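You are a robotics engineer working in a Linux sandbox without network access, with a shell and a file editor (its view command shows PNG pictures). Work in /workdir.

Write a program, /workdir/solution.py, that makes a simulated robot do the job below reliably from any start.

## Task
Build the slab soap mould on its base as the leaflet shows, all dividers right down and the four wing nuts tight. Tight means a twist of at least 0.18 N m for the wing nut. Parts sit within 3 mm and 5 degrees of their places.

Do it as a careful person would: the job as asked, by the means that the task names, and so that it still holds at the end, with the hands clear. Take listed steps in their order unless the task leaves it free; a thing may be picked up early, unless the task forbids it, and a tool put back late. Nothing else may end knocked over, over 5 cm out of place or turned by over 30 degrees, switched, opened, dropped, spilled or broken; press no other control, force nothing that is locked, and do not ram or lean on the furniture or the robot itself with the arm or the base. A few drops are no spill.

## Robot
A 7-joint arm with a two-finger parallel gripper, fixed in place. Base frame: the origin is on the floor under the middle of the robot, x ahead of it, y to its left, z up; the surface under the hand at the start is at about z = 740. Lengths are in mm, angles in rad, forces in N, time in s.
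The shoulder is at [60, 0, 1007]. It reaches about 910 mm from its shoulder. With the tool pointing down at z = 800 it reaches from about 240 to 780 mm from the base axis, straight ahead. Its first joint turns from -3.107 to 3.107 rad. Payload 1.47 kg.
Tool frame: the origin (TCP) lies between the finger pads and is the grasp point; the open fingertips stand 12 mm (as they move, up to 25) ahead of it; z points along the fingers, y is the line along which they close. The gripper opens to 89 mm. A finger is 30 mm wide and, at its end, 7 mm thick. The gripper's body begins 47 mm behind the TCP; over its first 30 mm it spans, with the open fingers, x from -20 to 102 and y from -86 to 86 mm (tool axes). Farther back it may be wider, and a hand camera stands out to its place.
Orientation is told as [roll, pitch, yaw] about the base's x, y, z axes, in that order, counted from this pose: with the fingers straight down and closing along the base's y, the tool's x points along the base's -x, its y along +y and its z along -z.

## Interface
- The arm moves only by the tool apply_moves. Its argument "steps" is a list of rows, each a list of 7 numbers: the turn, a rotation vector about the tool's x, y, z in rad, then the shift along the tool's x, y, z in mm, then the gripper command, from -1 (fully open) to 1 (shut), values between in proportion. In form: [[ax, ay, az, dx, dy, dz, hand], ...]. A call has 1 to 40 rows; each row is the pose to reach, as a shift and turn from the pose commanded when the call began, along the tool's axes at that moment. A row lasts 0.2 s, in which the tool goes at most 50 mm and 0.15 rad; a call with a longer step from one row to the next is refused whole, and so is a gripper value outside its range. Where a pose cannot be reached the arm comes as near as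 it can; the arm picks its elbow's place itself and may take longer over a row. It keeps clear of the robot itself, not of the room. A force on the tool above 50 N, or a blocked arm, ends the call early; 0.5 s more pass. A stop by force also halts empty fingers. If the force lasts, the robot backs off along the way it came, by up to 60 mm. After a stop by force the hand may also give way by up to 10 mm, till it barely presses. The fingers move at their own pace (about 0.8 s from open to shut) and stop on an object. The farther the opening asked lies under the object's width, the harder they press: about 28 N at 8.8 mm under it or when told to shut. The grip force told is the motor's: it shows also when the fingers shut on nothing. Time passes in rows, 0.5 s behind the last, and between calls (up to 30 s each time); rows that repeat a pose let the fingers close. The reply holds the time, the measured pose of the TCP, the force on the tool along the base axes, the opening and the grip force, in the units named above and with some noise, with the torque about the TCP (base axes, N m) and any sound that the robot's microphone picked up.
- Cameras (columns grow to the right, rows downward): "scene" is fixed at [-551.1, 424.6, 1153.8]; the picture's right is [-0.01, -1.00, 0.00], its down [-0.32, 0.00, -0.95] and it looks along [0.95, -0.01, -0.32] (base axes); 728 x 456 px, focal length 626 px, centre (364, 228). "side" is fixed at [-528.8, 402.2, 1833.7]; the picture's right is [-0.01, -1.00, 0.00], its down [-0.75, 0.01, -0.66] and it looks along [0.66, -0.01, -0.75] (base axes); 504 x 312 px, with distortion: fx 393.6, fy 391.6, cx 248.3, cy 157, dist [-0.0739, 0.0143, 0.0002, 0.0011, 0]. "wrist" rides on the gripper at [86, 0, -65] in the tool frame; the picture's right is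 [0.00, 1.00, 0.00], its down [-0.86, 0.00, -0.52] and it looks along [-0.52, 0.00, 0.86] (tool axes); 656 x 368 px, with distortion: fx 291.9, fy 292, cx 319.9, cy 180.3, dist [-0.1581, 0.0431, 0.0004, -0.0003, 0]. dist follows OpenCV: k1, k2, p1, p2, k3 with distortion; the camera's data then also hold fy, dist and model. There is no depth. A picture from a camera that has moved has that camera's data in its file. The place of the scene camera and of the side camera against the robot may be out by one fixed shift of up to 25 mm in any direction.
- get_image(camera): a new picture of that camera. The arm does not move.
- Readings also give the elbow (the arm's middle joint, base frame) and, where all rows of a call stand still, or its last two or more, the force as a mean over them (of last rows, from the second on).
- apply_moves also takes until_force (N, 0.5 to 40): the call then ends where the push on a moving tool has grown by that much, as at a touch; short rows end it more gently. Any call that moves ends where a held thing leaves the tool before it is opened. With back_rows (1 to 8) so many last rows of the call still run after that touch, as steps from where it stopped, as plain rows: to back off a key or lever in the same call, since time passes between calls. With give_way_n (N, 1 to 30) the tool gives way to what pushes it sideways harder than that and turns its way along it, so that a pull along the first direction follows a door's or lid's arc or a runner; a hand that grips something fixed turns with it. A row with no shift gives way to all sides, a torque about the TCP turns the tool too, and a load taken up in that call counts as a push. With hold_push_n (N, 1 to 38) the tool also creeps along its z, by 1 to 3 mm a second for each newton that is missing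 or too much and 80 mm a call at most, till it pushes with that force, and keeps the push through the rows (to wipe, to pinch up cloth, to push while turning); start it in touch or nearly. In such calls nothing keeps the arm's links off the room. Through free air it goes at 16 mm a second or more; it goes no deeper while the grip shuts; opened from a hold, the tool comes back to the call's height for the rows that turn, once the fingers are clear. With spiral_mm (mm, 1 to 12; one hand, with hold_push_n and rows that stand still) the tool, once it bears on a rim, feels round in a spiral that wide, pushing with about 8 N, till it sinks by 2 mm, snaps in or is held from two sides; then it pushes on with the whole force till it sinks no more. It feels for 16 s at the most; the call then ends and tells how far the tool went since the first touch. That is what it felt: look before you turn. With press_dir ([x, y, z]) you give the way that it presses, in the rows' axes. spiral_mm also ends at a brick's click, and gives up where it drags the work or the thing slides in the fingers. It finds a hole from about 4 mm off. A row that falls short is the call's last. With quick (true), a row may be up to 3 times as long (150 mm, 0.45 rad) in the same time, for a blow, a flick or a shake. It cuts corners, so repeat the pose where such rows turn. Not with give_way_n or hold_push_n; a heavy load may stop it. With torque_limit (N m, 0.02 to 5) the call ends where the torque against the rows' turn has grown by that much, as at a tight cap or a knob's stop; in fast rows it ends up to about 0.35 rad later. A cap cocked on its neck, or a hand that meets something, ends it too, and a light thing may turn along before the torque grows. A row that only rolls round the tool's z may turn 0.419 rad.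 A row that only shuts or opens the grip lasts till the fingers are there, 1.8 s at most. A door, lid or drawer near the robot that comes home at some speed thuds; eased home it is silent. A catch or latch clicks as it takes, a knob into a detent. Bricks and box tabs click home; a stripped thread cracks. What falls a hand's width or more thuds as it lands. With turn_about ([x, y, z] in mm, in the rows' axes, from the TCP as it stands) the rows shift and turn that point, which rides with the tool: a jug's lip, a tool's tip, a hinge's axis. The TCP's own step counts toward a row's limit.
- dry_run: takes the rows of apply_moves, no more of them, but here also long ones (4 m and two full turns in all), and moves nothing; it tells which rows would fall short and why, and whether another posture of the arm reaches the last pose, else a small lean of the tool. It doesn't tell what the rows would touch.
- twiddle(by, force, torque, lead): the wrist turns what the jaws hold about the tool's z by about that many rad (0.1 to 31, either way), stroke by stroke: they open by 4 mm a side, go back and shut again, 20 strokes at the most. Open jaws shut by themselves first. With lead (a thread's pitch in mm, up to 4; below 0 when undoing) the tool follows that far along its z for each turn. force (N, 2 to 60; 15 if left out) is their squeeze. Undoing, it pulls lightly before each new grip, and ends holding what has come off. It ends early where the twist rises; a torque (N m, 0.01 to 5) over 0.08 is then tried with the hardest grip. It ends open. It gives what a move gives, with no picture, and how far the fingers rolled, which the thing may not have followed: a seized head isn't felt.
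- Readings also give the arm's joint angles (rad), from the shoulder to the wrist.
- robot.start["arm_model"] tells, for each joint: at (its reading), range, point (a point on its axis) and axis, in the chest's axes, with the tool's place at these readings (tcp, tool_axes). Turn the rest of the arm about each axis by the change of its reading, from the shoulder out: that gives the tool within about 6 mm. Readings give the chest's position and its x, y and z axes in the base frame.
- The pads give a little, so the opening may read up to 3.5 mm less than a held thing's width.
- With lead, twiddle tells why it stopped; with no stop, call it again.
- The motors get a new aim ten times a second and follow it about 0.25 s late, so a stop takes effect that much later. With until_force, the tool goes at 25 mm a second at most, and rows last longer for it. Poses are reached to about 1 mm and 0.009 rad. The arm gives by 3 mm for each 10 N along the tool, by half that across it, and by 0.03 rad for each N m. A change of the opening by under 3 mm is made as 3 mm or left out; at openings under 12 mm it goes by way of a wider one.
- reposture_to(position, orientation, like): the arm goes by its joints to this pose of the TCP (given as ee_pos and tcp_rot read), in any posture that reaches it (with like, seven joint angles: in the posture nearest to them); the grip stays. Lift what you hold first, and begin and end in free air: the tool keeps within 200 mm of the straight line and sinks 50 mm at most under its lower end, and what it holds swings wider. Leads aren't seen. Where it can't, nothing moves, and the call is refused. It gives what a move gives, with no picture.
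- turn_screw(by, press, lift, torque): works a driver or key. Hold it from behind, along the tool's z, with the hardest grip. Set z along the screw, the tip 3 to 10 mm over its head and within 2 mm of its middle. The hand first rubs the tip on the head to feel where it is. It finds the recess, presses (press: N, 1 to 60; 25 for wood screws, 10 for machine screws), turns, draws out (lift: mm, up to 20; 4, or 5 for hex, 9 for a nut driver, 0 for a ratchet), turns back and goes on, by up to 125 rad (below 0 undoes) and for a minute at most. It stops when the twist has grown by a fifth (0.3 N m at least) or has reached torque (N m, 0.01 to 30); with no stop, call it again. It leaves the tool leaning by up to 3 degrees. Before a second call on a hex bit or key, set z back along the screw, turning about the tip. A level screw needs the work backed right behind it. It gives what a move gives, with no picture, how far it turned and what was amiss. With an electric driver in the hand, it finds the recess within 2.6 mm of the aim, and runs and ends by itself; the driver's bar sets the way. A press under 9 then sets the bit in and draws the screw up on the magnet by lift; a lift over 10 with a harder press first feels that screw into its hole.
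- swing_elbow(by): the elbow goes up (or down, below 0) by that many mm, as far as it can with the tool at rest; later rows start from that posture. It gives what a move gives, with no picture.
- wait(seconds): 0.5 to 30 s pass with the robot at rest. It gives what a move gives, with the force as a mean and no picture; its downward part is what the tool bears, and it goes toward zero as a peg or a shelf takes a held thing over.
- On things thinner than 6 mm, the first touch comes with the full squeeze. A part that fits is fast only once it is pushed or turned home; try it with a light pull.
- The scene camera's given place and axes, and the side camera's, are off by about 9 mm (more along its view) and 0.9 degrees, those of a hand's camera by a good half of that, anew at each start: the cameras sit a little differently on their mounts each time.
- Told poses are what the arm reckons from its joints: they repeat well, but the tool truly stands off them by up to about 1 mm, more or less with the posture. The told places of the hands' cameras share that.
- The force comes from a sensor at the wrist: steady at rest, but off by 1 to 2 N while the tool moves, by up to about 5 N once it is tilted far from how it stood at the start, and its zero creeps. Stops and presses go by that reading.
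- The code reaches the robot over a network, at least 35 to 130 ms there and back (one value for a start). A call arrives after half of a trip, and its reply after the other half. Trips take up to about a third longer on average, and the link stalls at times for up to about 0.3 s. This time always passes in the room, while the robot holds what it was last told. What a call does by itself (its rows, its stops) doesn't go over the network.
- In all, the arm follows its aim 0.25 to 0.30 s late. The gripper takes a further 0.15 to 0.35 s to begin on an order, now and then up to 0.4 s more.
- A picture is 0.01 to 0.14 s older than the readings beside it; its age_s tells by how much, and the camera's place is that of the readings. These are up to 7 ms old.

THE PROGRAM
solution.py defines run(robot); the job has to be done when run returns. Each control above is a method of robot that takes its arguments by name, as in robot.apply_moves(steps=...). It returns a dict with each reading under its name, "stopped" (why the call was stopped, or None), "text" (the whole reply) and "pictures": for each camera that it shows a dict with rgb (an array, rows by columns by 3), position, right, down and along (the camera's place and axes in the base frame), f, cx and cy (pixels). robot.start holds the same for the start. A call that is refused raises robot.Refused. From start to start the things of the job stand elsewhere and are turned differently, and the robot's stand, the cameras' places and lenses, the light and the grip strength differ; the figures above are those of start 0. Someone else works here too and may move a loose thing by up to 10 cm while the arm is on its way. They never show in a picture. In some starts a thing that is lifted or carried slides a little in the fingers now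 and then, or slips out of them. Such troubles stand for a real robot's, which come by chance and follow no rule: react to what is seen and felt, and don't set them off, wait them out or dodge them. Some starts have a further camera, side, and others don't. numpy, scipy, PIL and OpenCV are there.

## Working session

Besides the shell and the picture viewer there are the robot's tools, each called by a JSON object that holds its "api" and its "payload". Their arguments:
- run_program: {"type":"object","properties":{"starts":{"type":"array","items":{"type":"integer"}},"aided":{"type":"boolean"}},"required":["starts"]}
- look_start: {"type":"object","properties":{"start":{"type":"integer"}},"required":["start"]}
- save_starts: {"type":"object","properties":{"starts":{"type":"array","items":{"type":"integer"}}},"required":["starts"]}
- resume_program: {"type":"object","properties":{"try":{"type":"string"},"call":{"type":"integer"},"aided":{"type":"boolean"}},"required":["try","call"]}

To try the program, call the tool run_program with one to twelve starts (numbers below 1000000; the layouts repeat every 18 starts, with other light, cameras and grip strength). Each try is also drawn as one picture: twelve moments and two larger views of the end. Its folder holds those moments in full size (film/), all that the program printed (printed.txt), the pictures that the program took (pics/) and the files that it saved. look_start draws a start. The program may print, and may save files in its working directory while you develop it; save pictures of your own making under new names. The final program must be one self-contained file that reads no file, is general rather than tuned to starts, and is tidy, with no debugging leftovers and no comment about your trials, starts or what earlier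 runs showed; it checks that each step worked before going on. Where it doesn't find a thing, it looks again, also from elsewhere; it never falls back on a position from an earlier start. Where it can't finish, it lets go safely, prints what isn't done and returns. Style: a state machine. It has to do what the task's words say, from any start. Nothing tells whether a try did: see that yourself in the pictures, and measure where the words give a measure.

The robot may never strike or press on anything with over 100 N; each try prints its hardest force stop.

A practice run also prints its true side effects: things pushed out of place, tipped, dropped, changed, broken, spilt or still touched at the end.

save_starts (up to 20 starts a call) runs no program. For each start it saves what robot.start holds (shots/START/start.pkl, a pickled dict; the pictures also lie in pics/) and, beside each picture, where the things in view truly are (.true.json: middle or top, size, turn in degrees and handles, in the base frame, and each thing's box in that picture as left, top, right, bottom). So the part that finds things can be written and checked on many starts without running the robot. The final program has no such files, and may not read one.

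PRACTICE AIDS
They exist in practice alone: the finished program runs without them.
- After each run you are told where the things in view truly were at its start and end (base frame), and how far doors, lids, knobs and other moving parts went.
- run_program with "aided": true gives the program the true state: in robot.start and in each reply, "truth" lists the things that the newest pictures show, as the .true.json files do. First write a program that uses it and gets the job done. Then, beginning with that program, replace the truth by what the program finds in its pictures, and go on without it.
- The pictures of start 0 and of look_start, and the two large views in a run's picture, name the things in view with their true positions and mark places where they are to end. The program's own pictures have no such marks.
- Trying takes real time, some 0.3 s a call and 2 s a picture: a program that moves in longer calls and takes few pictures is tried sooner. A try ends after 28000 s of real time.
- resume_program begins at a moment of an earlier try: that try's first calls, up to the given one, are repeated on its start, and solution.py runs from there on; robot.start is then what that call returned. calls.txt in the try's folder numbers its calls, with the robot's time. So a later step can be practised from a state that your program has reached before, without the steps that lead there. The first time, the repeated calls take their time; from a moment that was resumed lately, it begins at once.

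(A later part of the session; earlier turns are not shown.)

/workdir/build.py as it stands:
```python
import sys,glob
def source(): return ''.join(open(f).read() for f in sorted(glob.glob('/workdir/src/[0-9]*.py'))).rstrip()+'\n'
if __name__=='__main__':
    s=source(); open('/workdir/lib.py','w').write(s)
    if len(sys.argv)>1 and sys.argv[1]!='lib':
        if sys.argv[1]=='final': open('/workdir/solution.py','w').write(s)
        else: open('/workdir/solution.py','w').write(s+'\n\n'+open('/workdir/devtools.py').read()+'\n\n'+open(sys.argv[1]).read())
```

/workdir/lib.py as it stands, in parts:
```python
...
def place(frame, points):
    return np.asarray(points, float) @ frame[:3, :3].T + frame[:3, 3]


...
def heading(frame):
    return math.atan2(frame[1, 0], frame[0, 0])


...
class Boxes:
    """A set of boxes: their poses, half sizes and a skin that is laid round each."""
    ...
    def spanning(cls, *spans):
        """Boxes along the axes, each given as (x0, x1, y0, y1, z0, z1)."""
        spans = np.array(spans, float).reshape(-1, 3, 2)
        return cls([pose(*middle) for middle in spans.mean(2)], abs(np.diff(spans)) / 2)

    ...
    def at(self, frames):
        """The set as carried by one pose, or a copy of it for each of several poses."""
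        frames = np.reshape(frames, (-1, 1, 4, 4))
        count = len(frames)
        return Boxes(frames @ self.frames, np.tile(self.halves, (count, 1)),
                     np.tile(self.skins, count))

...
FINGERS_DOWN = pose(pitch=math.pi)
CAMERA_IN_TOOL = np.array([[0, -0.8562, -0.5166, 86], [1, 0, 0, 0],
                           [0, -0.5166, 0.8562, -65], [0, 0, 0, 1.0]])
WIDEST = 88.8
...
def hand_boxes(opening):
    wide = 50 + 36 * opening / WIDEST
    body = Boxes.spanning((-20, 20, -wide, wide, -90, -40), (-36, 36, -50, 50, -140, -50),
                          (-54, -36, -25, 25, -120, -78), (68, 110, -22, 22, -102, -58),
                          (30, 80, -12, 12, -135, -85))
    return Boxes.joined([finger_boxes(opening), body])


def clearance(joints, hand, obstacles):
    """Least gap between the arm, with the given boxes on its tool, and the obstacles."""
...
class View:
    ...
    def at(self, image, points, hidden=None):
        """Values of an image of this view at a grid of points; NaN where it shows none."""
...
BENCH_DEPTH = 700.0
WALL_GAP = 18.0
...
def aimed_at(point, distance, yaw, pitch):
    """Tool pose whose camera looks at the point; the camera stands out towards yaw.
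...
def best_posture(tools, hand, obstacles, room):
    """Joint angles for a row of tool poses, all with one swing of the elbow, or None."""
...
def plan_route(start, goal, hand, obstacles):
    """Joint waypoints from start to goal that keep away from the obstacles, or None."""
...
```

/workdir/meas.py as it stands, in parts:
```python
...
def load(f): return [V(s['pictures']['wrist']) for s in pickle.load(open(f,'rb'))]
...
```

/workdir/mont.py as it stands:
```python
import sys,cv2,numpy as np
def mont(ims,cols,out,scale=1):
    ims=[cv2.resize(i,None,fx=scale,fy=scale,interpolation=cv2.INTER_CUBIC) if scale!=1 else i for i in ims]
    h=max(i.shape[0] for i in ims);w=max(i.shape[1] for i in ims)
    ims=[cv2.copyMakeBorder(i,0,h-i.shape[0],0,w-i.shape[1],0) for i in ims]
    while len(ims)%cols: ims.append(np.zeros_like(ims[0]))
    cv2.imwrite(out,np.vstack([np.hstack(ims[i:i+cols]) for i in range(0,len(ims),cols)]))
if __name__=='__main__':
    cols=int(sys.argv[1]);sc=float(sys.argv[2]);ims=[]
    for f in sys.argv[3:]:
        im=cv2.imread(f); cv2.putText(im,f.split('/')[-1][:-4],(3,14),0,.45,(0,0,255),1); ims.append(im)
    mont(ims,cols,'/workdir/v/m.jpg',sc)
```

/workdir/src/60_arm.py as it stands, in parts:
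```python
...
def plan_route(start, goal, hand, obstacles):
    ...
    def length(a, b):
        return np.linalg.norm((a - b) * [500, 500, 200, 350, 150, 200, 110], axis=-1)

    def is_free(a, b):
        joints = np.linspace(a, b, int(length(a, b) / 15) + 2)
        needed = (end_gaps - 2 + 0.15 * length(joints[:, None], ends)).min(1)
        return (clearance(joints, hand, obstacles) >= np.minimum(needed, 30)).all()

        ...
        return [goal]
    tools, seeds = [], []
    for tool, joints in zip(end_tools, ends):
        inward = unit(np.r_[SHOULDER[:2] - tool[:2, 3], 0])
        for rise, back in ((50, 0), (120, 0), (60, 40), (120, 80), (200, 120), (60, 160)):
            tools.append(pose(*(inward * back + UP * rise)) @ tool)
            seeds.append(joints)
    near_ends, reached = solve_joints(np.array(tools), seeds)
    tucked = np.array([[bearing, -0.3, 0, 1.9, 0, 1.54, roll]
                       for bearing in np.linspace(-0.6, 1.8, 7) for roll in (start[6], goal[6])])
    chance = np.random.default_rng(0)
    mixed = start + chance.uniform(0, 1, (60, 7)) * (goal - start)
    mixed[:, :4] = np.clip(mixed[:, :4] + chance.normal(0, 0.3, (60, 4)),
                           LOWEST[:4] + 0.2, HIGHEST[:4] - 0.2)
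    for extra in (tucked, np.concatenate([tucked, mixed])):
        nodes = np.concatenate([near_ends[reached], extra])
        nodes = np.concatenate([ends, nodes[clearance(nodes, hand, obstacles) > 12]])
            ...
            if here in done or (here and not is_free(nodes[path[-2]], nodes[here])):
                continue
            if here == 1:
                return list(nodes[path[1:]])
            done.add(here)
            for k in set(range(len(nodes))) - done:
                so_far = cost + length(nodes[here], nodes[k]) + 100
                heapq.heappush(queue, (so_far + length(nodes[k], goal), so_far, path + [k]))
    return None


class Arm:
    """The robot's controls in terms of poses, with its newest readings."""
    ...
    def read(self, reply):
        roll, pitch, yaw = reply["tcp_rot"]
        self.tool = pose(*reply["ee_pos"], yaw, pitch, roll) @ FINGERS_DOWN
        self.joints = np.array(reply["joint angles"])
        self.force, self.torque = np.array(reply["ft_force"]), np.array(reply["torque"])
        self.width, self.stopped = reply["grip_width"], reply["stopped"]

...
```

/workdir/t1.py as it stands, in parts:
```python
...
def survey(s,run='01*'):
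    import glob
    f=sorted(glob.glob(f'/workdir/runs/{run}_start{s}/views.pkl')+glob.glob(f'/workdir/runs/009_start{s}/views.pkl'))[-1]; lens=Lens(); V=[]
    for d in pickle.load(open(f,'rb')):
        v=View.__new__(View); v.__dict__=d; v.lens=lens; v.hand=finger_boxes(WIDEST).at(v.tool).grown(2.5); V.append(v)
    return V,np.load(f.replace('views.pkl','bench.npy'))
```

```bash
cd /workdir; sed -i 's/\[\[0, -0.8562, -0.5166, 86\]/[[0, -0.8562, -0.5166, 86.3]/; s/\[0, -0.5166, 0.8562, -65\]/[0, -0.5166, 0.8562, -65.4]/' src/20_kinematics.py; python3 build.py lib; python3 - <<'E'
import sys; sys.path.insert(0,'/workdir')
from t1 import *
import lib
b=np.load('runs/010_start4/bench.npy')
obst=Boxes.spanning((WALL_GAP-10,500,-1500,1200,-800,1500),(-2500,500,BENCH_DEPTH,1200,-800,1500),(-2500,0,0,BENCH_DEPTH,-40,150),(-2500,0,250,BENCH_DEPTH,-40,275)).at(b)
hand=hand_boxes(WIDEST); q=best_posture(aimed_at(place(b,[-130,200,0]),420,heading(b),.54),hand,obst,15); t=time.time()
s=np.array([1.88,1.34,-2.37,2.19,.85,2.02,2.56])
c=lib.clearance
def spy(j,h,o):
    r=c(j,h,o); print(len(r),np.round(j[0],1),np.round(j[-1],1),r.min().round(),r.argmin(),(r>12).sum()); return r
lib.clearance=spy
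print(plan_route(s,q[0],hand,obst))
E
```

```text
2 [ 1.9  1.3 -2.4  2.2  0.8  2.   2.6] [ 0.7  0.1  0.   1.7 -0.6  1.3  1.6] 27.0 1 2
70 [ 1.9  1.3 -2.4  2.2  0.8  2.   2.6] [ 0.7  0.1  0.   1.7 -0.6  1.3  1.6] -48.0 48 33
20 [ 0.7  0.1  0.   1.6 -0.5  1.4  1.6] [ 1.8 -0.3  0.   1.9  0.   1.5  1.6] -122.0 7 16
70 [ 1.9  1.3 -2.4  2.2  0.8  2.   2.6] [ 0.7  0.1  0.   1.7 -0.6  1.3  1.6] -48.0 48 33
70 [ 1.9  1.3 -2.4  2.2  0.8  2.   2.6] [ 0.7  0.1  0.   1.6 -0.5  1.4  1.6] -32.0 43 43
71 [ 1.9  1.3 -2.4  2.2  0.8  2.   2.6] [ 0.7  0.   0.   1.7 -0.5  1.4  1.6] -27.0 43 49
70 [ 1.9  1.3 -2.4  2.2  0.8  2.   2.6] [ 0.7  0.2  0.   1.3 -0.5  1.6  1.5] -4.0 56 52
73 [ 1.9  1.3 -2.4  2.2  0.8  2.   2.6] [ 0.8 -0.1  0.   1.6 -0.5  1.6  1.5] -7.0 40 57
74 [ 1.9  1.3 -2.4  2.2  0.8  2.   2.6] [ 0.8 -0.1  0.   1.4 -0.6  1.8  1.4] 23.0 39 74
73 [ 1.9  1.3 -2.4  2.2  0.8  2.   2.6] [ 1.  -0.3  0.   1.9  0.   1.5  1.6] -34.0 42 45
72 [ 1.9  1.3 -2.4  2.2  0.8  2.   2.6] [ 1.  -0.3  0.   1.9  0.   1.5  2.6] -19.0 43 44
79 [ 1.9  1.3 -2.4  2.2  0.8  2.   2.6] [ 0.6 -0.3  0.   1.9  0.   1.5  1.6] -29.0 44 44
68 [ 1.9  1.3 -2.4  2.2  0.8  2.   2.6] [ 1.4 -0.3  0.   1.9  0.   1.5  1.6] -39.0 36 43
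79 [ 1.9  1.3 -2.4  2.2  0.8  2.   2.6] [ 0.6 -0.3  0.   1.9  0.   1.5  2.6] -12.0 41 44
68 [ 1.9  1.3 -2.4  2.2  0.8  2.   2.6] [ 1.4 -0.3  0.   1.9  0.   1.5  2.6] -25.0 38 40
78 [ 1.9  1.3 -2.4  2.2  0.8  2.   2.6] [ 0.8 -0.4  0.   2.1 -0.5  1.5  1.6] -22.0 48 52
66 [ 1.9  1.3 -2.4  2.2  0.8  2.   2.6] [ 1.8 -0.3  0.   1.9  0.   1.5  1.6] -40.0 35 38
66 [ 1.9  1.3 -2.4  2.2  0.8  2.   2.6] [ 1.8 -0.3  0.   1.9  0.   1.5  2.6] -27.0 35 39
87 [ 1.9  1.3 -2.4  2.2  0.8  2.   2.6] [ 0.2 -0.3  0.   1.9  0.   1.5  1.6] -58.0 43 26
87 [ 1.9  1.3 -2.4  2.2  0.8  2.   2.6] [ 0.2 -0.3  0.   1.9  0.   1.5  2.6] -58.0 43 26
80 [ 0.7  0.1  0.   1.6 -0.5  1.4  1.6] [ 1.2  0.6 -0.5  1.6 -0.4  1.6  2.2] -275.0 78 22
70 [ 1.9  1.3 -2.4  2.2  0.8  2.   2.6] [ 0.7  0.1  0.   1.7 -0.6  1.3  1.6] -48.0 48 33
70 [ 1.9  1.3 -2.4  2.2  0.8  2.   2.6] [ 0.7  0.1  0.   1.6 -0.5  1.4  1.6] -32.0 43 43
71 [ 1.9  1.3 -2.4  2.2  0.8  2.   2.6] [ 0.7  0.   0.   1.7 -0.5  1.4  1.6] -27.0 43 49
18 [ 1.9  1.3 -2.4  2.2  0.8  2.   2.6] [ 1.6  1.4 -2.   1.8  0.7  1.7  1.7] 42.0 17 18
52 [ 1.9  1.3 -2.4  2.2  0.8  2.   2.6] [ 1.4  0.3 -0.2  1.7  0.7  1.5  2.1] -95.0 35 17
70 [ 1.9  1.3 -2.4  2.2  0.8  2.   2.6] [ 0.7  0.2  0.   1.3 -0.5  1.6  1.5] -4.0 56 52
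58 [ 1.9  1.3 -2.4  2.2  0.8  2.   2.6] [1.4 0.2 0.2 1.8 0.3 1.3 1.7] -113.0 35 18
73 [ 1.9  1.3 -2.4  2.2  0.8  2.   2.6] [ 0.8 -0.1  0.   1.6 -0.5  1.6  1.5] -7.0 40 57
32 [ 1.9  1.3 -2.4  2.2  0.8  2.   2.6] [ 1.2  1.  -2.7  2.1 -0.5  1.9  1.8] 72.0 22 32
61 [ 1.6  1.4 -2.   1.8  0.7  1.7  1.7] [ 0.7  0.1  0.   1.7 -0.6  1.3  1.6] -63.0 36 6
74 [ 1.9  1.3 -2.4  2.2  0.8  2.   2.6] [ 0.8 -0.1  0.   1.4 -0.6  1.8  1.4] 23.0 39 74
61 [ 1.6  1.4 -2.   1.8  0.7  1.7  1.7] [ 0.7  0.1  0.   1.6 -0.5  1.4  1.6] -49.0 31 10
52 [ 1.2  1.  -2.7  2.1 -0.5  1.9  1.8] [ 0.7  0.1  0.   1.7 -0.6  1.3  1.6] -163.0 26 8
73 [ 1.9  1.3 -2.4  2.2  0.8  2.   2.6] [ 1.  -0.3  0.   1.9  0.   1.5  1.6] -34.0 42 45
64 [ 1.6  1.4 -2.   1.8  0.7  1.7  1.7] [ 0.7  0.   0.   1.7 -0.5  1.4  1.6] -47.0 31 20
52 [ 1.2  1.  -2.7  2.1 -0.5  1.9  1.8] [ 0.7  0.1  0.   1.6 -0.5  1.4  1.6] -162.0 26 9
72 [ 1.9  1.3 -2.4  2.2  0.8  2.   2.6] [ 1.  -0.3  0.   1.9  0.   1.5  2.6] -19.0 43 44
60 [ 1.6  1.4 -2.   1.8  0.7  1.7  1.7] [ 0.7  0.2  0.   1.3 -0.5  1.6  1.5] -25.0 27 16
54 [ 1.2  1.  -2.7  2.1 -0.5  1.9  1.8] [ 0.7  0.   0.   1.7 -0.5  1.4  1.6] -151.0 27 10
79 [ 1.9  1.3 -2.4  2.2  0.8  2.   2.6] [ 0.6 -0.3  0.   1.9  0.   1.5  1.6] -29.0 44 44
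68 [ 1.9  1.3 -2.4  2.2  0.8  2.   2.6] [ 1.4 -0.3  0.   1.9  0.   1.5  1.6] -39.0 36 43
79 [ 1.9  1.3 -2.4  2.2  0.8  2.   2.6] [ 0.6 -0.3  0.   1.9  0.   1.5  2.6] -12.0 41 44
68 [ 1.9  1.3 -2.4  2.2  0.8  2.   2.6] [ 1.4 -0.3  0.   1.9  0.   1.5  2.6] -25.0 38 40
47 [ 1.6  1.4 -2.   1.8  0.7  1.7  1.7] [ 1.4  0.3 -0.2  1.7  0.7  1.5  2.1] -108.0 26 12
78 [ 1.9  1.3 -2.4  2.2  0.8  2.   2.6] [ 0.8 -0.4  0.   2.1 -0.5  1.5  1.6] -22.0 48 52
66 [ 1.6  1.4 -2.   1.8  0.7  1.7  1.7] [ 0.8 -0.1  0.   1.6 -0.5  1.6  1.5] -28.0 29 29
52 [ 1.6  1.4 -2.   1.8  0.7  1.7  1.7] [1.4 0.2 0.2 1.8 0.3 1.3 1.7] -119.0 27 12
53 [ 1.2  1.  -2.7  2.1 -0.5  1.9  1.8] [ 0.7  0.2  0.   1.3 -0.5  1.6  1.5] -160.0 28 11
42 [ 1.9  1.3 -2.4  2.2  0.8  2.   2.6] [ 2.4  0.4 -1.2  1.8  0.3  1.3  1.6] 12.0 34 40
56 [ 1.2  1.  -2.7  2.1 -0.5  1.9  1.8] [ 0.8 -0.1  0.   1.6 -0.5  1.6  1.5] -148.0 22 12
66 [ 1.6  1.4 -2.   1.8  0.7  1.7  1.7] [ 0.8 -0.1  0.   1.4 -0.6  1.8  1.4] -2.0 26 43
55 [ 1.9  1.3 -2.4  2.2  0.8  2.   2.6] [2.1 0.3 0.5 2.  0.4 1.9 1.9] -65.0 21 26
66 [ 1.9  1.3 -2.4  2.2  0.8  2.   2.6] [ 1.8 -0.3  0.   1.9  0.   1.5  1.6] -40.0 35 38
66 [ 1.9  1.3 -2.4  2.2  0.8  2.   2.6] [ 1.8 -0.3  0.   1.9  0.   1.5  2.6] -27.0 35 39
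57 [ 1.2  1.  -2.7  2.1 -0.5  1.9  1.8] [ 0.8 -0.1  0.   1.4 -0.6  1.8  1.4] -144.0 22 13
87 [ 1.9  1.3 -2.4  2.2  0.8  2.   2.6] [ 0.2 -0.3  0.   1.9  0.   1.5  1.6] -58.0 43 26
47 [ 1.2  1.  -2.7  2.1 -0.5  1.9  1.8] [ 1.4  0.3 -0.2  1.7  0.7  1.5  2.1] -94.0 15 7
68 [ 1.6  1.4 -2.   1.8  0.7  1.7  1.7] [ 1.  -0.3  0.   1.9  0.   1.5  1.6] -54.0 29 36
87 [ 1.9  1.3 -2.4  2.2  0.8  2.   2.6] [ 0.2 -0.3  0.   1.9  0.   1.5  2.6] -58.0 43 26
51 [ 1.2  1.  -2.7  2.1 -0.5  1.9  1.8] [1.4 0.2 0.2 1.8 0.3 1.3 1.7] -98.0 15 8
68 [ 1.6  1.4 -2.   1.8  0.7  1.7  1.7] [ 1.  -0.3  0.   1.9  0.   1.5  2.6] -48.0 30 36
73 [ 1.6  1.4 -2.   1.8  0.7  1.7  1.7] [ 0.6 -0.3  0.   1.9  0.   1.5  1.6] -50.0 35 28
73 [ 1.6  1.4 -2.   1.8  0.7  1.7  1.7] [ 0.6 -0.3  0.   1.9  0.   1.5  2.6] -41.0 32 28
59 [ 1.2  1.  -2.7  2.1 -0.5  1.9  1.8] [ 1.  -0.3  0.   1.9  0.   1.5  1.6] -131.0 21 23
62 [ 1.2  1.  -2.7  2.1 -0.5  1.9  1.8] [ 0.6 -0.3  0.   1.9  0.   1.5  1.6] -153.0 25 16
73 [ 1.6  1.4 -2.   1.8  0.7  1.7  1.7] [ 0.8 -0.4  0.   2.1 -0.5  1.5  1.6] -38.0 37 27
59 [ 1.2  1.  -2.7  2.1 -0.5  1.9  1.8] [ 1.  -0.3  0.   1.9  0.   1.5  2.6] -131.0 21 24
62 [ 1.2  1.  -2.7  2.1 -0.5  1.9  1.8] [ 0.6 -0.3  0.   1.9  0.   1.5  2.6] -153.0 25 17
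65 [ 1.6  1.4 -2.   1.8  0.7  1.7  1.7] [ 1.4 -0.3  0.   1.9  0.   1.5  1.6] -54.0 28 34
62 [ 1.2  1.  -2.7  2.1 -0.5  1.9  1.8] [ 0.8 -0.4  0.   2.1 -0.5  1.5  1.6] -139.0 23 16
66 [ 1.6  1.4 -2.   1.8  0.7  1.7  1.7] [ 1.4 -0.3  0.   1.9  0.   1.5  2.6] -48.0 29 35
59 [ 1.2  1.  -2.7  2.1 -0.5  1.9  1.8] [ 1.4 -0.3  0.   1.9  0.   1.5  1.6] -109.0 18 29
60 [ 1.2  1.  -2.7  2.1 -0.5  1.9  1.8] [ 1.4 -0.3  0.   1.9  0.   1.5  2.6] -109.0 18 30
80 [ 1.6  1.4 -2.   1.8  0.7  1.7  1.7] [ 0.2 -0.3  0.   1.9  0.   1.5  1.6] -73.0 38 9
67 [ 1.2  1.  -2.7  2.1 -0.5  1.9  1.8] [ 0.2 -0.3  0.   1.9  0.   1.5  1.6] -174.0 32 7
80 [ 1.6  1.4 -2.   1.8  0.7  1.7  1.7] [ 0.2 -0.3  0.   1.9  0.   1.5  2.6] -73.0 38 13
56 [ 1.6  1.4 -2.   1.8  0.7  1.7  1.7] [2.1 0.3 0.5 2.  0.4 1.9 1.9] -134.0 23 22
46 [ 1.6  1.4 -2.   1.8  0.7  1.7  1.7] [ 2.4  0.4 -1.2  1.8  0.3  1.3  1.6] -2.0 30 30
67 [ 1.2  1.  -2.7  2.1 -0.5  1.9  1.8] [ 0.2 -0.3  0.   1.9  0.   1.5  2.6] -174.0 32 8
66 [ 1.6  1.4 -2.   1.8  0.7  1.7  1.7] [ 1.8 -0.3  0.   1.9  0.   1.5  1.6] -54.0 28 34
66 [ 1.6  1.4 -2.   1.8  0.7  1.7  1.7] [ 1.8 -0.3  0.   1.9  0.   1.5  2.6] -48.0 29 35
62 [ 1.2  1.  -2.7  2.1 -0.5  1.9  1.8] [ 1.8 -0.3  0.   1.9  0.   1.5  1.6] -89.0 17 35
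63 [ 1.2  1.  -2.7  2.1 -0.5  1.9  1.8] [ 1.8 -0.3  0.   1.9  0.   1.5  2.6] -89.0 17 36
61 [ 1.2  1.  -2.7  2.1 -0.5  1.9  1.8] [2.1 0.3 0.5 2.  0.4 1.9 1.9] -57.0 13 26
52 [ 1.2  1.  -2.7  2.1 -0.5  1.9  1.8] [ 2.4  0.4 -1.2  1.8  0.3  1.3  1.6] -47.0 20 29
None
```

```bash
cd /workdir; python3 - <<'E'
s=open('src/60_arm.py').read()
a=s.index("    tucked = np.array"); b=s.index("    return None\n\n\nclass Arm")
s=s[:a]+'''    upright = np.array([[bearing - swing, 0, swing, 1.6, 0, 1.54, roll]
                        for bearing in np.linspace(-0.4, 1.7, 8) for roll in ends[:, 6]
                        for swing in ends[:, 2] if abs(bearing - swing) < 2.95])
    nodes = np.concatenate([near_ends[reached], upright])
    nodes = np.concatenate([ends, nodes[clearance(nodes, hand, obstacles) > 12]])
    queue, done = [(0.0, 0.0, [0])], set()
    while queue:
        _, cost, path = heapq.heappop(queue)
        here = path[-1]
        if here in done or (here and not is_free(nodes[path[-2]], nodes[here])):
            continue
        if here == 1:
            return list(nodes[path[1:]])
        done.add(here)
        for k in set(range(len(nodes))) - done:
            so_far = cost + length(nodes[here], nodes[k]) + 100
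            heapq.heappush(queue, (so_far + length(nodes[k], goal), so_far, path + [k]))
'''+s[b:]
open('src/60_arm.py','w').write(s)
E
python3 build.py lib; python3 - <<'E'
import sys; sys.path.insert(0,'/workdir')
from t1 import *
b=np.load('runs/010_start4/bench.npy')
obst=Boxes.spanning((WALL_GAP-10,500,-1500,1200,-800,1500),(-2500,500,BENCH_DEPTH,1200,-800,1500),(-2500,0,0,BENCH_DEPTH,-40,150),(-2500,0,250,BENCH_DEPTH,-40,275)).at(b)
hand=hand_boxes(WIDEST); q=best_posture(aimed_at(place(b,[-130,200,0]),420,heading(b),.54),hand,obst,15); t=time.time()
s=np.array([1.88,1.34,-2.37,2.19,.85,2.02,2.56])
print(plan_route(s,q[0],hand,obst),time.time()-t)
E
python3 build.py x_survey.py
```

```text
[array([ 2.87,  0.  , -2.37,  1.6 ,  0.  ,  1.54,  2.56]), array([ 0.696,  0.141,  0.   ,  1.699, -0.561,  1.291,  1.628])] 0.09822702407836914
```

{"api": "run_program", "payload": {"starts": [4,6,9,10,11,14,17], "aided": true}}

```text
start 4: the program ran to its end; ended at 5 s after 11 calls; force stops 0; side effects: none; picture: runs/011_start4/film.png
truly, at the start (base frame, mm): mould base middle [413.0, 459.0, 791.0], turned -45.0 degrees; side board middle [281.0, 594.0, 765.0], turned -135.0 degrees; end board middle [142.0, 628.0, 765.0], turned -136.0 degrees; clamp bar middle [284.0, 366.0, 747.0], turned 42.0 degrees; side board middle [231.0, 629.0, 765.0], turned -131.0 degrees; end board middle [175.0, 731.0, 765.0], turned -127.0 degrees; clamp bar middle [449.0, 202.0, 747.0], turned 45.0 degrees; long divider middle [723.0, 296.0, 779.0], turned 53.0 degrees; long divider middle [749.0, 276.0, 779.0], turned 53.0 degrees; cross divider middle [621.0, 373.0, 779.0], turned 53.0 degrees; cross divider middle [647.0, 354.0, 779.0], turned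 53.0 degrees; cross divider middle [672.0, 334.0, 779.0], turned 53.0 degrees; cross divider middle [698.0, 315.0, 779.0], turned 53.0 degrees; wing nut middle [603.0, 171.0, 750.0], turned 60.0 degrees; wing nut middle [598.0, 38.0, 750.0], turned 48.0 degrees; wing nut middle [613.0, 100.0, 750.0], turned 47.0 degrees
truly, at the end (base frame, mm): mould base middle [413.0, 459.0, 791.0], turned -45.0 degrees; side board middle [281.0, 594.0, 765.0], turned -135.0 degrees; end board middle [142.0, 628.0, 765.0], turned -136.0 degrees; clamp bar middle [284.0, 366.0, 747.0], turned 42.0 degrees; side board middle [231.0, 629.0, 765.0], turned -131.0 degrees; end board middle [175.0, 731.0, 765.0], turned -127.0 degrees; clamp bar middle [449.0, 202.0, 747.0], turned 45.0 degrees; long divider middle [723.0, 296.0, 779.0], turned 53.0 degrees; long divider middle [749.0, 276.0, 779.0], turned 53.0 degrees; cross divider middle [621.0, 373.0, 779.0], turned 53.0 degrees; cross divider middle [647.0, 354.0, 779.0], turned 53.0 degrees; cross divider middle [672.0, 334.0, 779.0], turned 53.0 degrees; cross divider middle [698.0, 315.0, 779.0], turned 53.0 degrees; wing nut middle [603.0, 171.0, 750.0], turned 60.0 degrees; wing nut middle [598.0, 38.0, 750.0], turned 48.0 degrees; wing nut middle [613.0, 100.0, 750.0], turned 47.0 degrees
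start gap [-12.27]
then [80.] [ 1.88  1.34 -2.37  2.19  0.85  2.02  2.56]
#2 reposture_to REFUSED it found no way there; nothing moved
FAIL it found no way there; nothing moved
#3 reposture_to REFUSED it found no way there; nothing moved
FAIL it found no way there; nothing moved
#4 reposture_to REFUSED it found no way there; nothing moved
FAIL it found no way there; nothing moved
#5 reposture_to REFUSED it found no way there; nothing moved
FAIL it found no way there; nothing moved
#6 reposture_to REFUSED it found no way there; nothing moved
FAIL it found no way there; nothing moved
#7 reposture_to REFUSED it found no way there; nothing moved
FAIL it found no way there; nothing moved
#8 reposture_to REFUSED it found no way there; nothing moved
FAIL it found no way there; nothing moved
#9 reposture_to REFUSED it found no way there; nothing moved
FAIL it found no way there; nothing moved
#10 reposture_to REFUSED it found no way there; nothing moved
FAIL it found no way there; nothing moved
#11 reposture_to REFUSED it found no way there; nothing moved
FAIL it found no way there; nothing moved
real 3.6183760166168213

start 6: the program ran to its end; ended at 43 s after 39 calls; force stops 0; side effects: none; picture: runs/011_start6/film.png
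truly, at the start (base frame, mm): mould base middle [456.0, 496.0, 791.0], turned -42.0 degrees; side board middle [270.0, 604.0, 765.0], turned -136.0 degrees; end board middle [188.0, 678.0, 765.0], turned -134.0 degrees; clamp bar middle [269.0, 404.0, 747.0], turned 51.0 degrees; side board middle [225.0, 624.0, 765.0], turned -133.0 degrees; end board middle [89.0, 644.0, 765.0], turned -142.0 degrees; clamp bar middle [454.0, 223.0, 747.0], turned 38.0 degrees; long divider middle [725.0, 226.0, 779.0], turned 56.0 degrees; long divider middle [752.0, 208.0, 779.0], turned 56.0 degrees; cross divider middle [619.0, 298.0, 779.0], turned 56.0 degrees; cross divider middle [646.0, 280.0, 779.0], turned 56.0 degrees; cross divider middle [672.0, 262.0, 779.0], turned 56.0 degrees; cross divider middle [699.0, 244.0, 779.0], turned 56.0 degrees; wing nut middle [522.0, 84.0, 748.0], turned -144.0 degrees; wing nut middle [624.0, 63.0, 750.0], turned 35.0 degrees; wing nut middle [589.0, 170.0, 750.0], turned 54.0 degrees
truly, at the end (base frame, mm): mould base middle [456.0, 496.0, 791.0], turned -42.0 degrees; side board middle [270.0, 604.0, 765.0], turned -136.0 degrees; end board middle [188.0, 678.0, 765.0], turned -134.0 degrees; clamp bar middle [269.0, 404.0, 747.0], turned 51.0 degrees; side board middle [225.0, 624.0, 765.0], turned -133.0 degrees; end board middle [89.0, 644.0, 765.0], turned -142.0 degrees; clamp bar middle [454.0, 223.0, 747.0], turned 38.0 degrees; long divider middle [725.0, 226.0, 779.0], turned 56.0 degrees; long divider middle [752.0, 208.0, 779.0], turned 56.0 degrees; cross divider middle [619.0, 298.0, 779.0], turned 56.0 degrees; cross divider middle [646.0, 280.0, 779.0], turned 56.0 degrees; cross divider middle [672.0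, 262.0, 779.0], turned 56.0 degrees; cross divider middle [699.0, 244.0, 779.0], turned 56.0 degrees; wing nut middle [522.0, 84.0, 748.0], turned -144.0 degrees; wing nut middle [624.0, 63.0, 750.0], turned 35.0 degrees; wing nut middle [589.0, 170.0, 750.0], turned 54.0 degrees
start gap [22.72]
then [47.08] [ 0.62  0.02  0.08  1.75 -0.    1.37 -2.43]
qerr [ 1.09 -0.02  0.3   1.92 -0.4   0.83  0.82] [ 1.4  -0.02  0.    1.92 -0.41  0.83  0.82]
real 17.05425190925598

start 9: the program ran to its end; ended at 42 s after 36 calls; force stops 1, the hardest at 72 N; side effects: none; picture: runs/011_start9/film.png
truly, at the start (base frame, mm): mould base middle [395.0, 406.0, 791.0], turned -42.0 degrees; side board middle [242.0, 528.0, 765.0], turned -137.0 degrees; end board middle [155.0, 604.0, 765.0], turned -140.0 degrees; clamp bar middle [221.0, 313.0, 747.0], turned -135.0 degrees; side board middle [225.0, 598.0, 765.0], turned -133.0 degrees; end board middle [125.0, 685.0, 765.0], turned -135.0 degrees; clamp bar middle [360.0, 104.0, 747.0], turned 45.0 degrees; long divider middle [659.0, 175.0, 779.0], turned 23.0 degrees; long divider middle [671.0, 145.0, 779.0], turned 23.0 degrees; cross divider middle [608.0, 292.0, 779.0], turned 23.0 degrees; cross divider middle [620.0, 263.0, 779.0], turned 23.0 degrees; cross divider middle [633.0, 234.0, 779.0], turned 23.0 degrees; cross divider middle [646.0, 204.0, 779.0], turned 23.0 degrees; wing nut middle [469.0, 1.0, 750.0], turned 18.0 degrees; wing nut middle [511.0, -47.0, 750.0], turned 6.0 degrees; wing nut middle [424.0, 147.0, 748.0], turned -94.0 degrees
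truly, at the end (base frame, mm): mould base middle [395.0, 406.0, 791.0], turned -42.0 degrees; side board middle [242.0, 528.0, 765.0], turned -137.0 degrees; end board middle [155.0, 604.0, 765.0], turned -140.0 degrees; clamp bar middle [221.0, 313.0, 747.0], turned -135.0 degrees; side board middle [225.0, 598.0, 765.0], turned -133.0 degrees; end board middle [125.0, 685.0, 765.0], turned -135.0 degrees; clamp bar middle [360.0, 104.0, 747.0], turned 45.0 degrees; long divider middle [659.0, 175.0, 779.0], turned 23.0 degrees; long divider middle [671.0, 145.0, 779.0], turned 23.0 degrees; cross divider middle [608.0, 292.0, 779.0], turned 23.0 degrees; cross divider middle [620.0, 263.0, 779.0], turned 23.0 degrees; cross divider middle [633.0, 234.0, 779.0], turned 23.0 degrees; cross divider middle [646.0, 204.0, 779.0], turned 23.0 degrees; wing nut middle [469.0, 1.0, 750.0], turned 18.0 degrees; wing nut middle [511.0, -47.0, 750.0], turned 6.0 degrees; wing nut middle [424.0, 147.0, 748.0], turned -94.0 degrees
start gap [80.]
then [80.] [-1.09 -0.58  0.62  2.19  0.33  1.45  2.56]
FAIL the arm was stopped on its way (the force on the tool passed its limit at 72 N (the readings are from after the stop); the commanded pose is now the measured one)
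qerr [ 0.66 -0.01  0.3   1.89  0.57  1.23 -1.59] [ 0.97 -0.02  0.    1.89  0.57  1.23 -1.59]
qerr [ 0.72  0.03  0.38  1.88  0.74  1.12 -1.57] [ 1.1   0.03  0.    1.88  0.75  1.13 -1.58]
real 16.334794998168945

start 10: the program ran to its end; ended at 46 s after 38 calls; force stops 0; side effects: none; picture: runs/011_start10/film.png
truly, at the start (base frame, mm): mould base middle [570.0, 157.0, 791.0], turned -86.0 degrees; side board middle [488.0, 378.0, 765.0], turned 178.0 degrees; end board middle [433.0, 489.0, 765.0], turned 179.0 degrees; clamp bar middle [376.0, 206.0, 747.0], turned 11.0 degrees; side board middle [521.0, 443.0, 765.0], turned -180.0 degrees; end board middle [607.0, 541.0, 765.0], turned -180.0 degrees; clamp bar middle [352.0, -35.0, 747.0], turned -3.0 degrees; long divider middle [586.0, -181.0, 779.0], turned 12.0 degrees; long divider middle [593.0, -212.0, 779.0], turned 12.0 degrees; cross divider middle [561.0, -55.0, 779.0], turned 12.0 degrees; cross divider middle [567.0, -87.0, 779.0], turned 12.0 degrees; cross divider middle [573.0, -118.0, 779.0], turned 12.0 degrees; cross divider middle [580.0, -149.0, 779.0], turned 12.0 degrees; wing nut middle [338.0, -189.0, 750.0], turned -35.0 degrees; wing nut middle [333.0, -258.0, 748.0], turned 156.0 degrees; wing nut middle [439.0, -109.0, 750.0], turned -6.0 degrees
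truly, at the end (base frame, mm): mould base middle [570.0, 157.0, 791.0], turned -86.0 degrees; side board middle [488.0, 378.0, 765.0], turned 178.0 degrees; end board middle [433.0, 489.0, 765.0], turned 179.0 degrees; clamp bar middle [376.0, 206.0, 747.0], turned 11.0 degrees; side board middle [521.0, 443.0, 765.0], turned -180.0 degrees; end board middle [607.0, 541.0, 765.0], turned -180.0 degrees; clamp bar middle [352.0, -35.0, 747.0], turned -3.0 degrees; long divider middle [586.0, -181.0, 779.0], turned 12.0 degrees; long divider middle [593.0, -212.0, 779.0], turned 12.0 degrees; cross divider middle [561.0, -55.0, 779.0], turned 12.0 degrees; cross divider middle [567.0, -87.0, 779.0], turned 12.0 degrees; cross divider middle [573.0, -118.0, 779.0], turned 12.0 degrees; cross divider middle [580.0, -149.0, 779.0], turned 12.0 degrees; wing nut middle [338.0, -189.0, 750.0], turned -35.0 degrees; wing nut middle [333.0, -258.0, 748.0], turned 156.0 degrees; wing nut middle [439.0, -109.0, 750.0], turned -6.0 degrees
start gap [27.78]
then [36.67] [ 1.52 -0.71 -1.    2.02 -0.58  1.55 -2.48]
real 17.60750651359558

start 11: the program ran to its end; ended at 51 s after 39 calls; force stops 0; side effects: none; picture: runs/011_start11/film.png
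truly, at the start (base frame, mm): mould base middle [390.0, 487.0, 791.0], turned -43.0 degrees; side board middle [229.0, 623.0, 765.0], turned -137.0 degrees; end board middle [174.0, 715.0, 765.0], turned -128.0 degrees; clamp bar middle [247.0, 406.0, 747.0], turned 44.0 degrees; side board middle [129.0, 599.0, 765.0], turned -134.0 degrees; end board middle [123.0, 756.0, 765.0], turned -133.0 degrees; clamp bar middle [379.0, 191.0, 747.0], turned 51.0 degrees; long divider middle [645.0, 249.0, 779.0], turned 45.0 degrees; long divider middle [668.0, 226.0, 779.0], turned 45.0 degrees; cross divider middle [555.0, 339.0, 779.0], turned 45.0 degrees; cross divider middle [577.0, 317.0, 779.0], turned 45.0 degrees; cross divider middle [600.0, 294.0, 779.0], turned 45.0 degrees; cross divider middle [623.0, 271.0, 779.0], turned 45.0 degrees; wing nut middle [489.0, 200.0, 750.0], turned 43.0 degrees; wing nut middle [531.0, 73.0, 748.0], turned 19.0 degrees; wing nut middle [469.0, 257.0, 750.0], turned 31.0 degrees
truly, at the end (base frame, mm): mould base middle [390.0, 487.0, 791.0], turned -43.0 degrees; side board middle [229.0, 623.0, 765.0], turned -137.0 degrees; end board middle [174.0, 715.0, 765.0], turned -128.0 degrees; clamp bar middle [247.0, 406.0, 747.0], turned 44.0 degrees; side board middle [129.0, 599.0, 765.0], turned -134.0 degrees; end board middle [123.0, 756.0, 765.0], turned -133.0 degrees; clamp bar middle [379.0, 191.0, 747.0], turned 51.0 degrees; long divider middle [645.0, 249.0, 779.0], turned 45.0 degrees; long divider middle [668.0, 226.0, 779.0], turned 45.0 degrees; cross divider middle [555.0, 339.0, 779.0], turned 45.0 degrees; cross divider middle [577.0, 317.0, 779.0], turned 45.0 degrees; cross divider middle [600.0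, 294.0, 779.0], turned 45.0 degrees; cross divider middle [623.0, 271.0, 779.0], turned 45.0 degrees; wing nut middle [489.0, 200.0, 750.0], turned 43.0 degrees; wing nut middle [531.0, 73.0, 748.0], turned 19.0 degrees; wing nut middle [469.0, 257.0, 750.0], turned 31.0 degrees
start gap [11.72]
then [80.] [ 0.95 -0.86 -0.34  2.4  -0.26  1.57 -2.42]
qerr [ 1.23  0.04  0.31  1.84 -0.48  0.91  0.99] [ 1.53  0.04  0.    1.84 -0.46  0.91  0.97]
real 18.80355477333069

start 14: the program ran to its end; ended at 52 s after 40 calls; force stops 0; side effects: none; picture: runs/011_start14/film.png
truly, at the start (base frame, mm): mould base middle [390.0, 493.0, 791.0], turned -40.0 degrees; side board middle [194.0, 576.0, 765.0], turned -135.0 degrees; end board middle [119.0, 662.0, 765.0], turned -135.0 degrees; clamp bar middle [219.0, 387.0, 747.0], turned 58.0 degrees; side board middle [240.0, 723.0, 765.0], turned 44.0 degrees; end board middle [169.0, 766.0, 765.0], turned -138.0 degrees; clamp bar middle [382.0, 226.0, 747.0], turned 49.0 degrees; long divider middle [629.0, 231.0, 779.0], turned 46.0 degrees; long divider middle [652.0, 209.0, 779.0], turned 46.0 degrees; cross divider middle [536.0, 320.0, 779.0], turned 46.0 degrees; cross divider middle [559.0, 298.0, 779.0], turned 46.0 degrees; cross divider middle [582.0, 275.0, 779.0], turned 46.0 degrees; cross divider middle [606.0, 253.0, 779.0], turned 46.0 degrees; wing nut middle [459.0, 94.0, 748.0], turned 89.0 degrees; wing nut middle [488.0, 26.0, 748.0], turned 72.0 degrees; wing nut middle [532.0, 72.0, 748.0], turned -10.0 degrees
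truly, at the end (base frame, mm): mould base middle [390.0, 493.0, 791.0], turned -40.0 degrees; side board middle [194.0, 576.0, 765.0], turned -135.0 degrees; end board middle [119.0, 662.0, 765.0], turned -135.0 degrees; clamp bar middle [219.0, 387.0, 747.0], turned 58.0 degrees; side board middle [240.0, 723.0, 765.0], turned 44.0 degrees; end board middle [169.0, 766.0, 765.0], turned -138.0 degrees; clamp bar middle [382.0, 226.0, 747.0], turned 49.0 degrees; long divider middle [629.0, 231.0, 779.0], turned 46.0 degrees; long divider middle [652.0, 209.0, 779.0], turned 46.0 degrees; cross divider middle [536.0, 320.0, 779.0], turned 46.0 degrees; cross divider middle [559.0, 298.0, 779.0], turned 46.0 degrees; cross divider middle [582.0, 275.0, 779.0], turned 46.0 degrees; cross divider middle [606.0, 253.0, 779.0], turned 46.0 degrees; wing nut middle [459.0, 94.0, 748.0], turned 89.0 degrees; wing nut middle [488.0, 26.0, 748.0], turned 72.0 degrees; wing nut middle [532.0, 72.0, 748.0], turned -10.0 degrees
start gap [10.48]
then [37.07] [ 0.5  -0.04  0.15  1.81  0.01  1.36 -2.49]
real 20.589703798294067

start 17: the program ran to its end; ended at 46 s after 39 calls; force stops 0; side effects: none; picture: runs/011_start17/film.png
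truly, at the start (base frame, mm): mould base middle [373.0, 476.0, 791.0], turned 132.0 degrees; side board middle [207.0, 590.0, 765.0], turned -138.0 degrees; end board middle [119.0, 662.0, 765.0], turned -131.0 degrees; clamp bar middle [204.0, 379.0, 747.0], turned 58.0 degrees; side board middle [211.0, 686.0, 765.0], turned -132.0 degrees; end board middle [76.0, 691.0, 765.0], turned -131.0 degrees; clamp bar middle [370.0, 183.0, 747.0], turned 54.0 degrees; long divider middle [655.0, 263.0, 779.0], turned 36.0 degrees; long divider middle [674.0, 238.0, 779.0], turned 36.0 degrees; cross divider middle [579.0, 366.0, 779.0], turned 36.0 degrees; cross divider middle [598.0, 341.0, 779.0], turned 36.0 degrees; cross divider middle [617.0, 315.0, 779.0], turned 36.0 degrees; cross divider middle [636.0, 289.0, 779.0], turned 36.0 degrees; wing nut middle [564.0, 124.0, 750.0], turned 25.0 degrees; wing nut middle [507.0, 77.0, 750.0], turned 44.0 degrees; wing nut middle [480.0, 188.0, 750.0], turned 20.0 degrees
truly, at the end (base frame, mm): mould base middle [373.0, 476.0, 791.0], turned 132.0 degrees; side board middle [207.0, 590.0, 765.0], turned -138.0 degrees; end board middle [119.0, 662.0, 765.0], turned -131.0 degrees; clamp bar middle [204.0, 379.0, 747.0], turned 58.0 degrees; side board middle [211.0, 686.0, 765.0], turned -132.0 degrees; end board middle [76.0, 691.0, 765.0], turned -131.0 degrees; clamp bar middle [370.0, 183.0, 747.0], turned 54.0 degrees; long divider middle [655.0, 263.0, 779.0], turned 36.0 degrees; long divider middle [674.0, 238.0, 779.0], turned 36.0 degrees; cross divider middle [579.0, 366.0, 779.0], turned 36.0 degrees; cross divider middle [598.0, 341.0, 779.0], turned 36.0 degrees; cross divider middle [617.0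, 315.0, 779.0], turned 36.0 degrees; cross divider middle [636.0, 289.0, 779.0], turned 36.0 degrees; wing nut middle [564.0, 124.0, 750.0], turned 25.0 degrees; wing nut middle [507.0, 77.0, 750.0], turned 44.0 degrees; wing nut middle [480.0, 188.0, 750.0], turned 20.0 degrees
start gap [80.]
then [80.] [ 1.29 -0.3  -0.01  2.08 -0.    1.36 -1.86]
qerr [ 1.18  0.03 -0.3   1.83  0.56  1.32 -1.71] [ 0.88  0.03  0.    1.83  0.56  1.32 -1.71]
real 16.966554164886475
```

```bash
cd /workdir; head -c 1500 runs/011_start9/calls.txt; ls runs/011_start9/film; cat runs/011_start9/printed.txt | head; cd runs/011_start9/film; python3 /workdir/mont.py 3 .8 $(ls | head -6)
```

```text
1 1.4 s apply_moves
2 3.1 s reposture_to
3 4.7 s reposture_to
4 7.0 s reposture_to
5 8.1 s wait
6 8.2 s get_image
7 10.0 s reposture_to
8 11.1 s reposture_to
9 12.1 s wait
10 12.2 s get_image
11 13.3 s reposture_to
12 16.8 s reposture_to
13 17.9 s wait
14 18.0 s get_image
15 19.5 s reposture_to
16 20.6 s wait
17 20.6 s get_image
18 22.3 s reposture_to
19 23.4 s wait
20 23.4 s get_image
21 28.1 s reposture_to
22 29.4 s reposture_to
23 30.5 s wait
24 30.6 s get_image
25 31.8 s reposture_to
26 32.8 s reposture_to
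27 33.9 s wait
28 33.9 s get_image
29 35.5 s reposture_to
30 36.7 s reposture_to
31 37.7 s wait
32 37.8 s get_image
33 40.0 s reposture_to
34 41.2 s reposture_to
35 42.3 s wait
36 42.4 s get_image
00_0s.png
01_7s.png
02_7s.png
03_12s.png
04_18s.png
05_23s.png
06_23s.png
07_29s.png
08_36s.png
09_41s.png
10_41s.png
11_42s.png
start gap [80.]
then [80.] [-1.09 -0.58  0.62  2.19  0.33  1.45  2.56]
FAIL the arm was stopped on its way (the force on the tool passed its limit at 72 N (the readings are from after the stop); the commanded pose is now the measured one)
qerr [ 0.66 -0.01  0.3   1.89  0.57  1.23 -1.59] [ 0.97 -0.02  0.    1.89  0.57  1.23 -1.59]
qerr [ 0.72  0.03  0.38  1.88  0.74  1.12 -1.57] [ 1.1   0.03  0.    1.88  0.75  1.13 -1.58]
real 16.334794998168945
```

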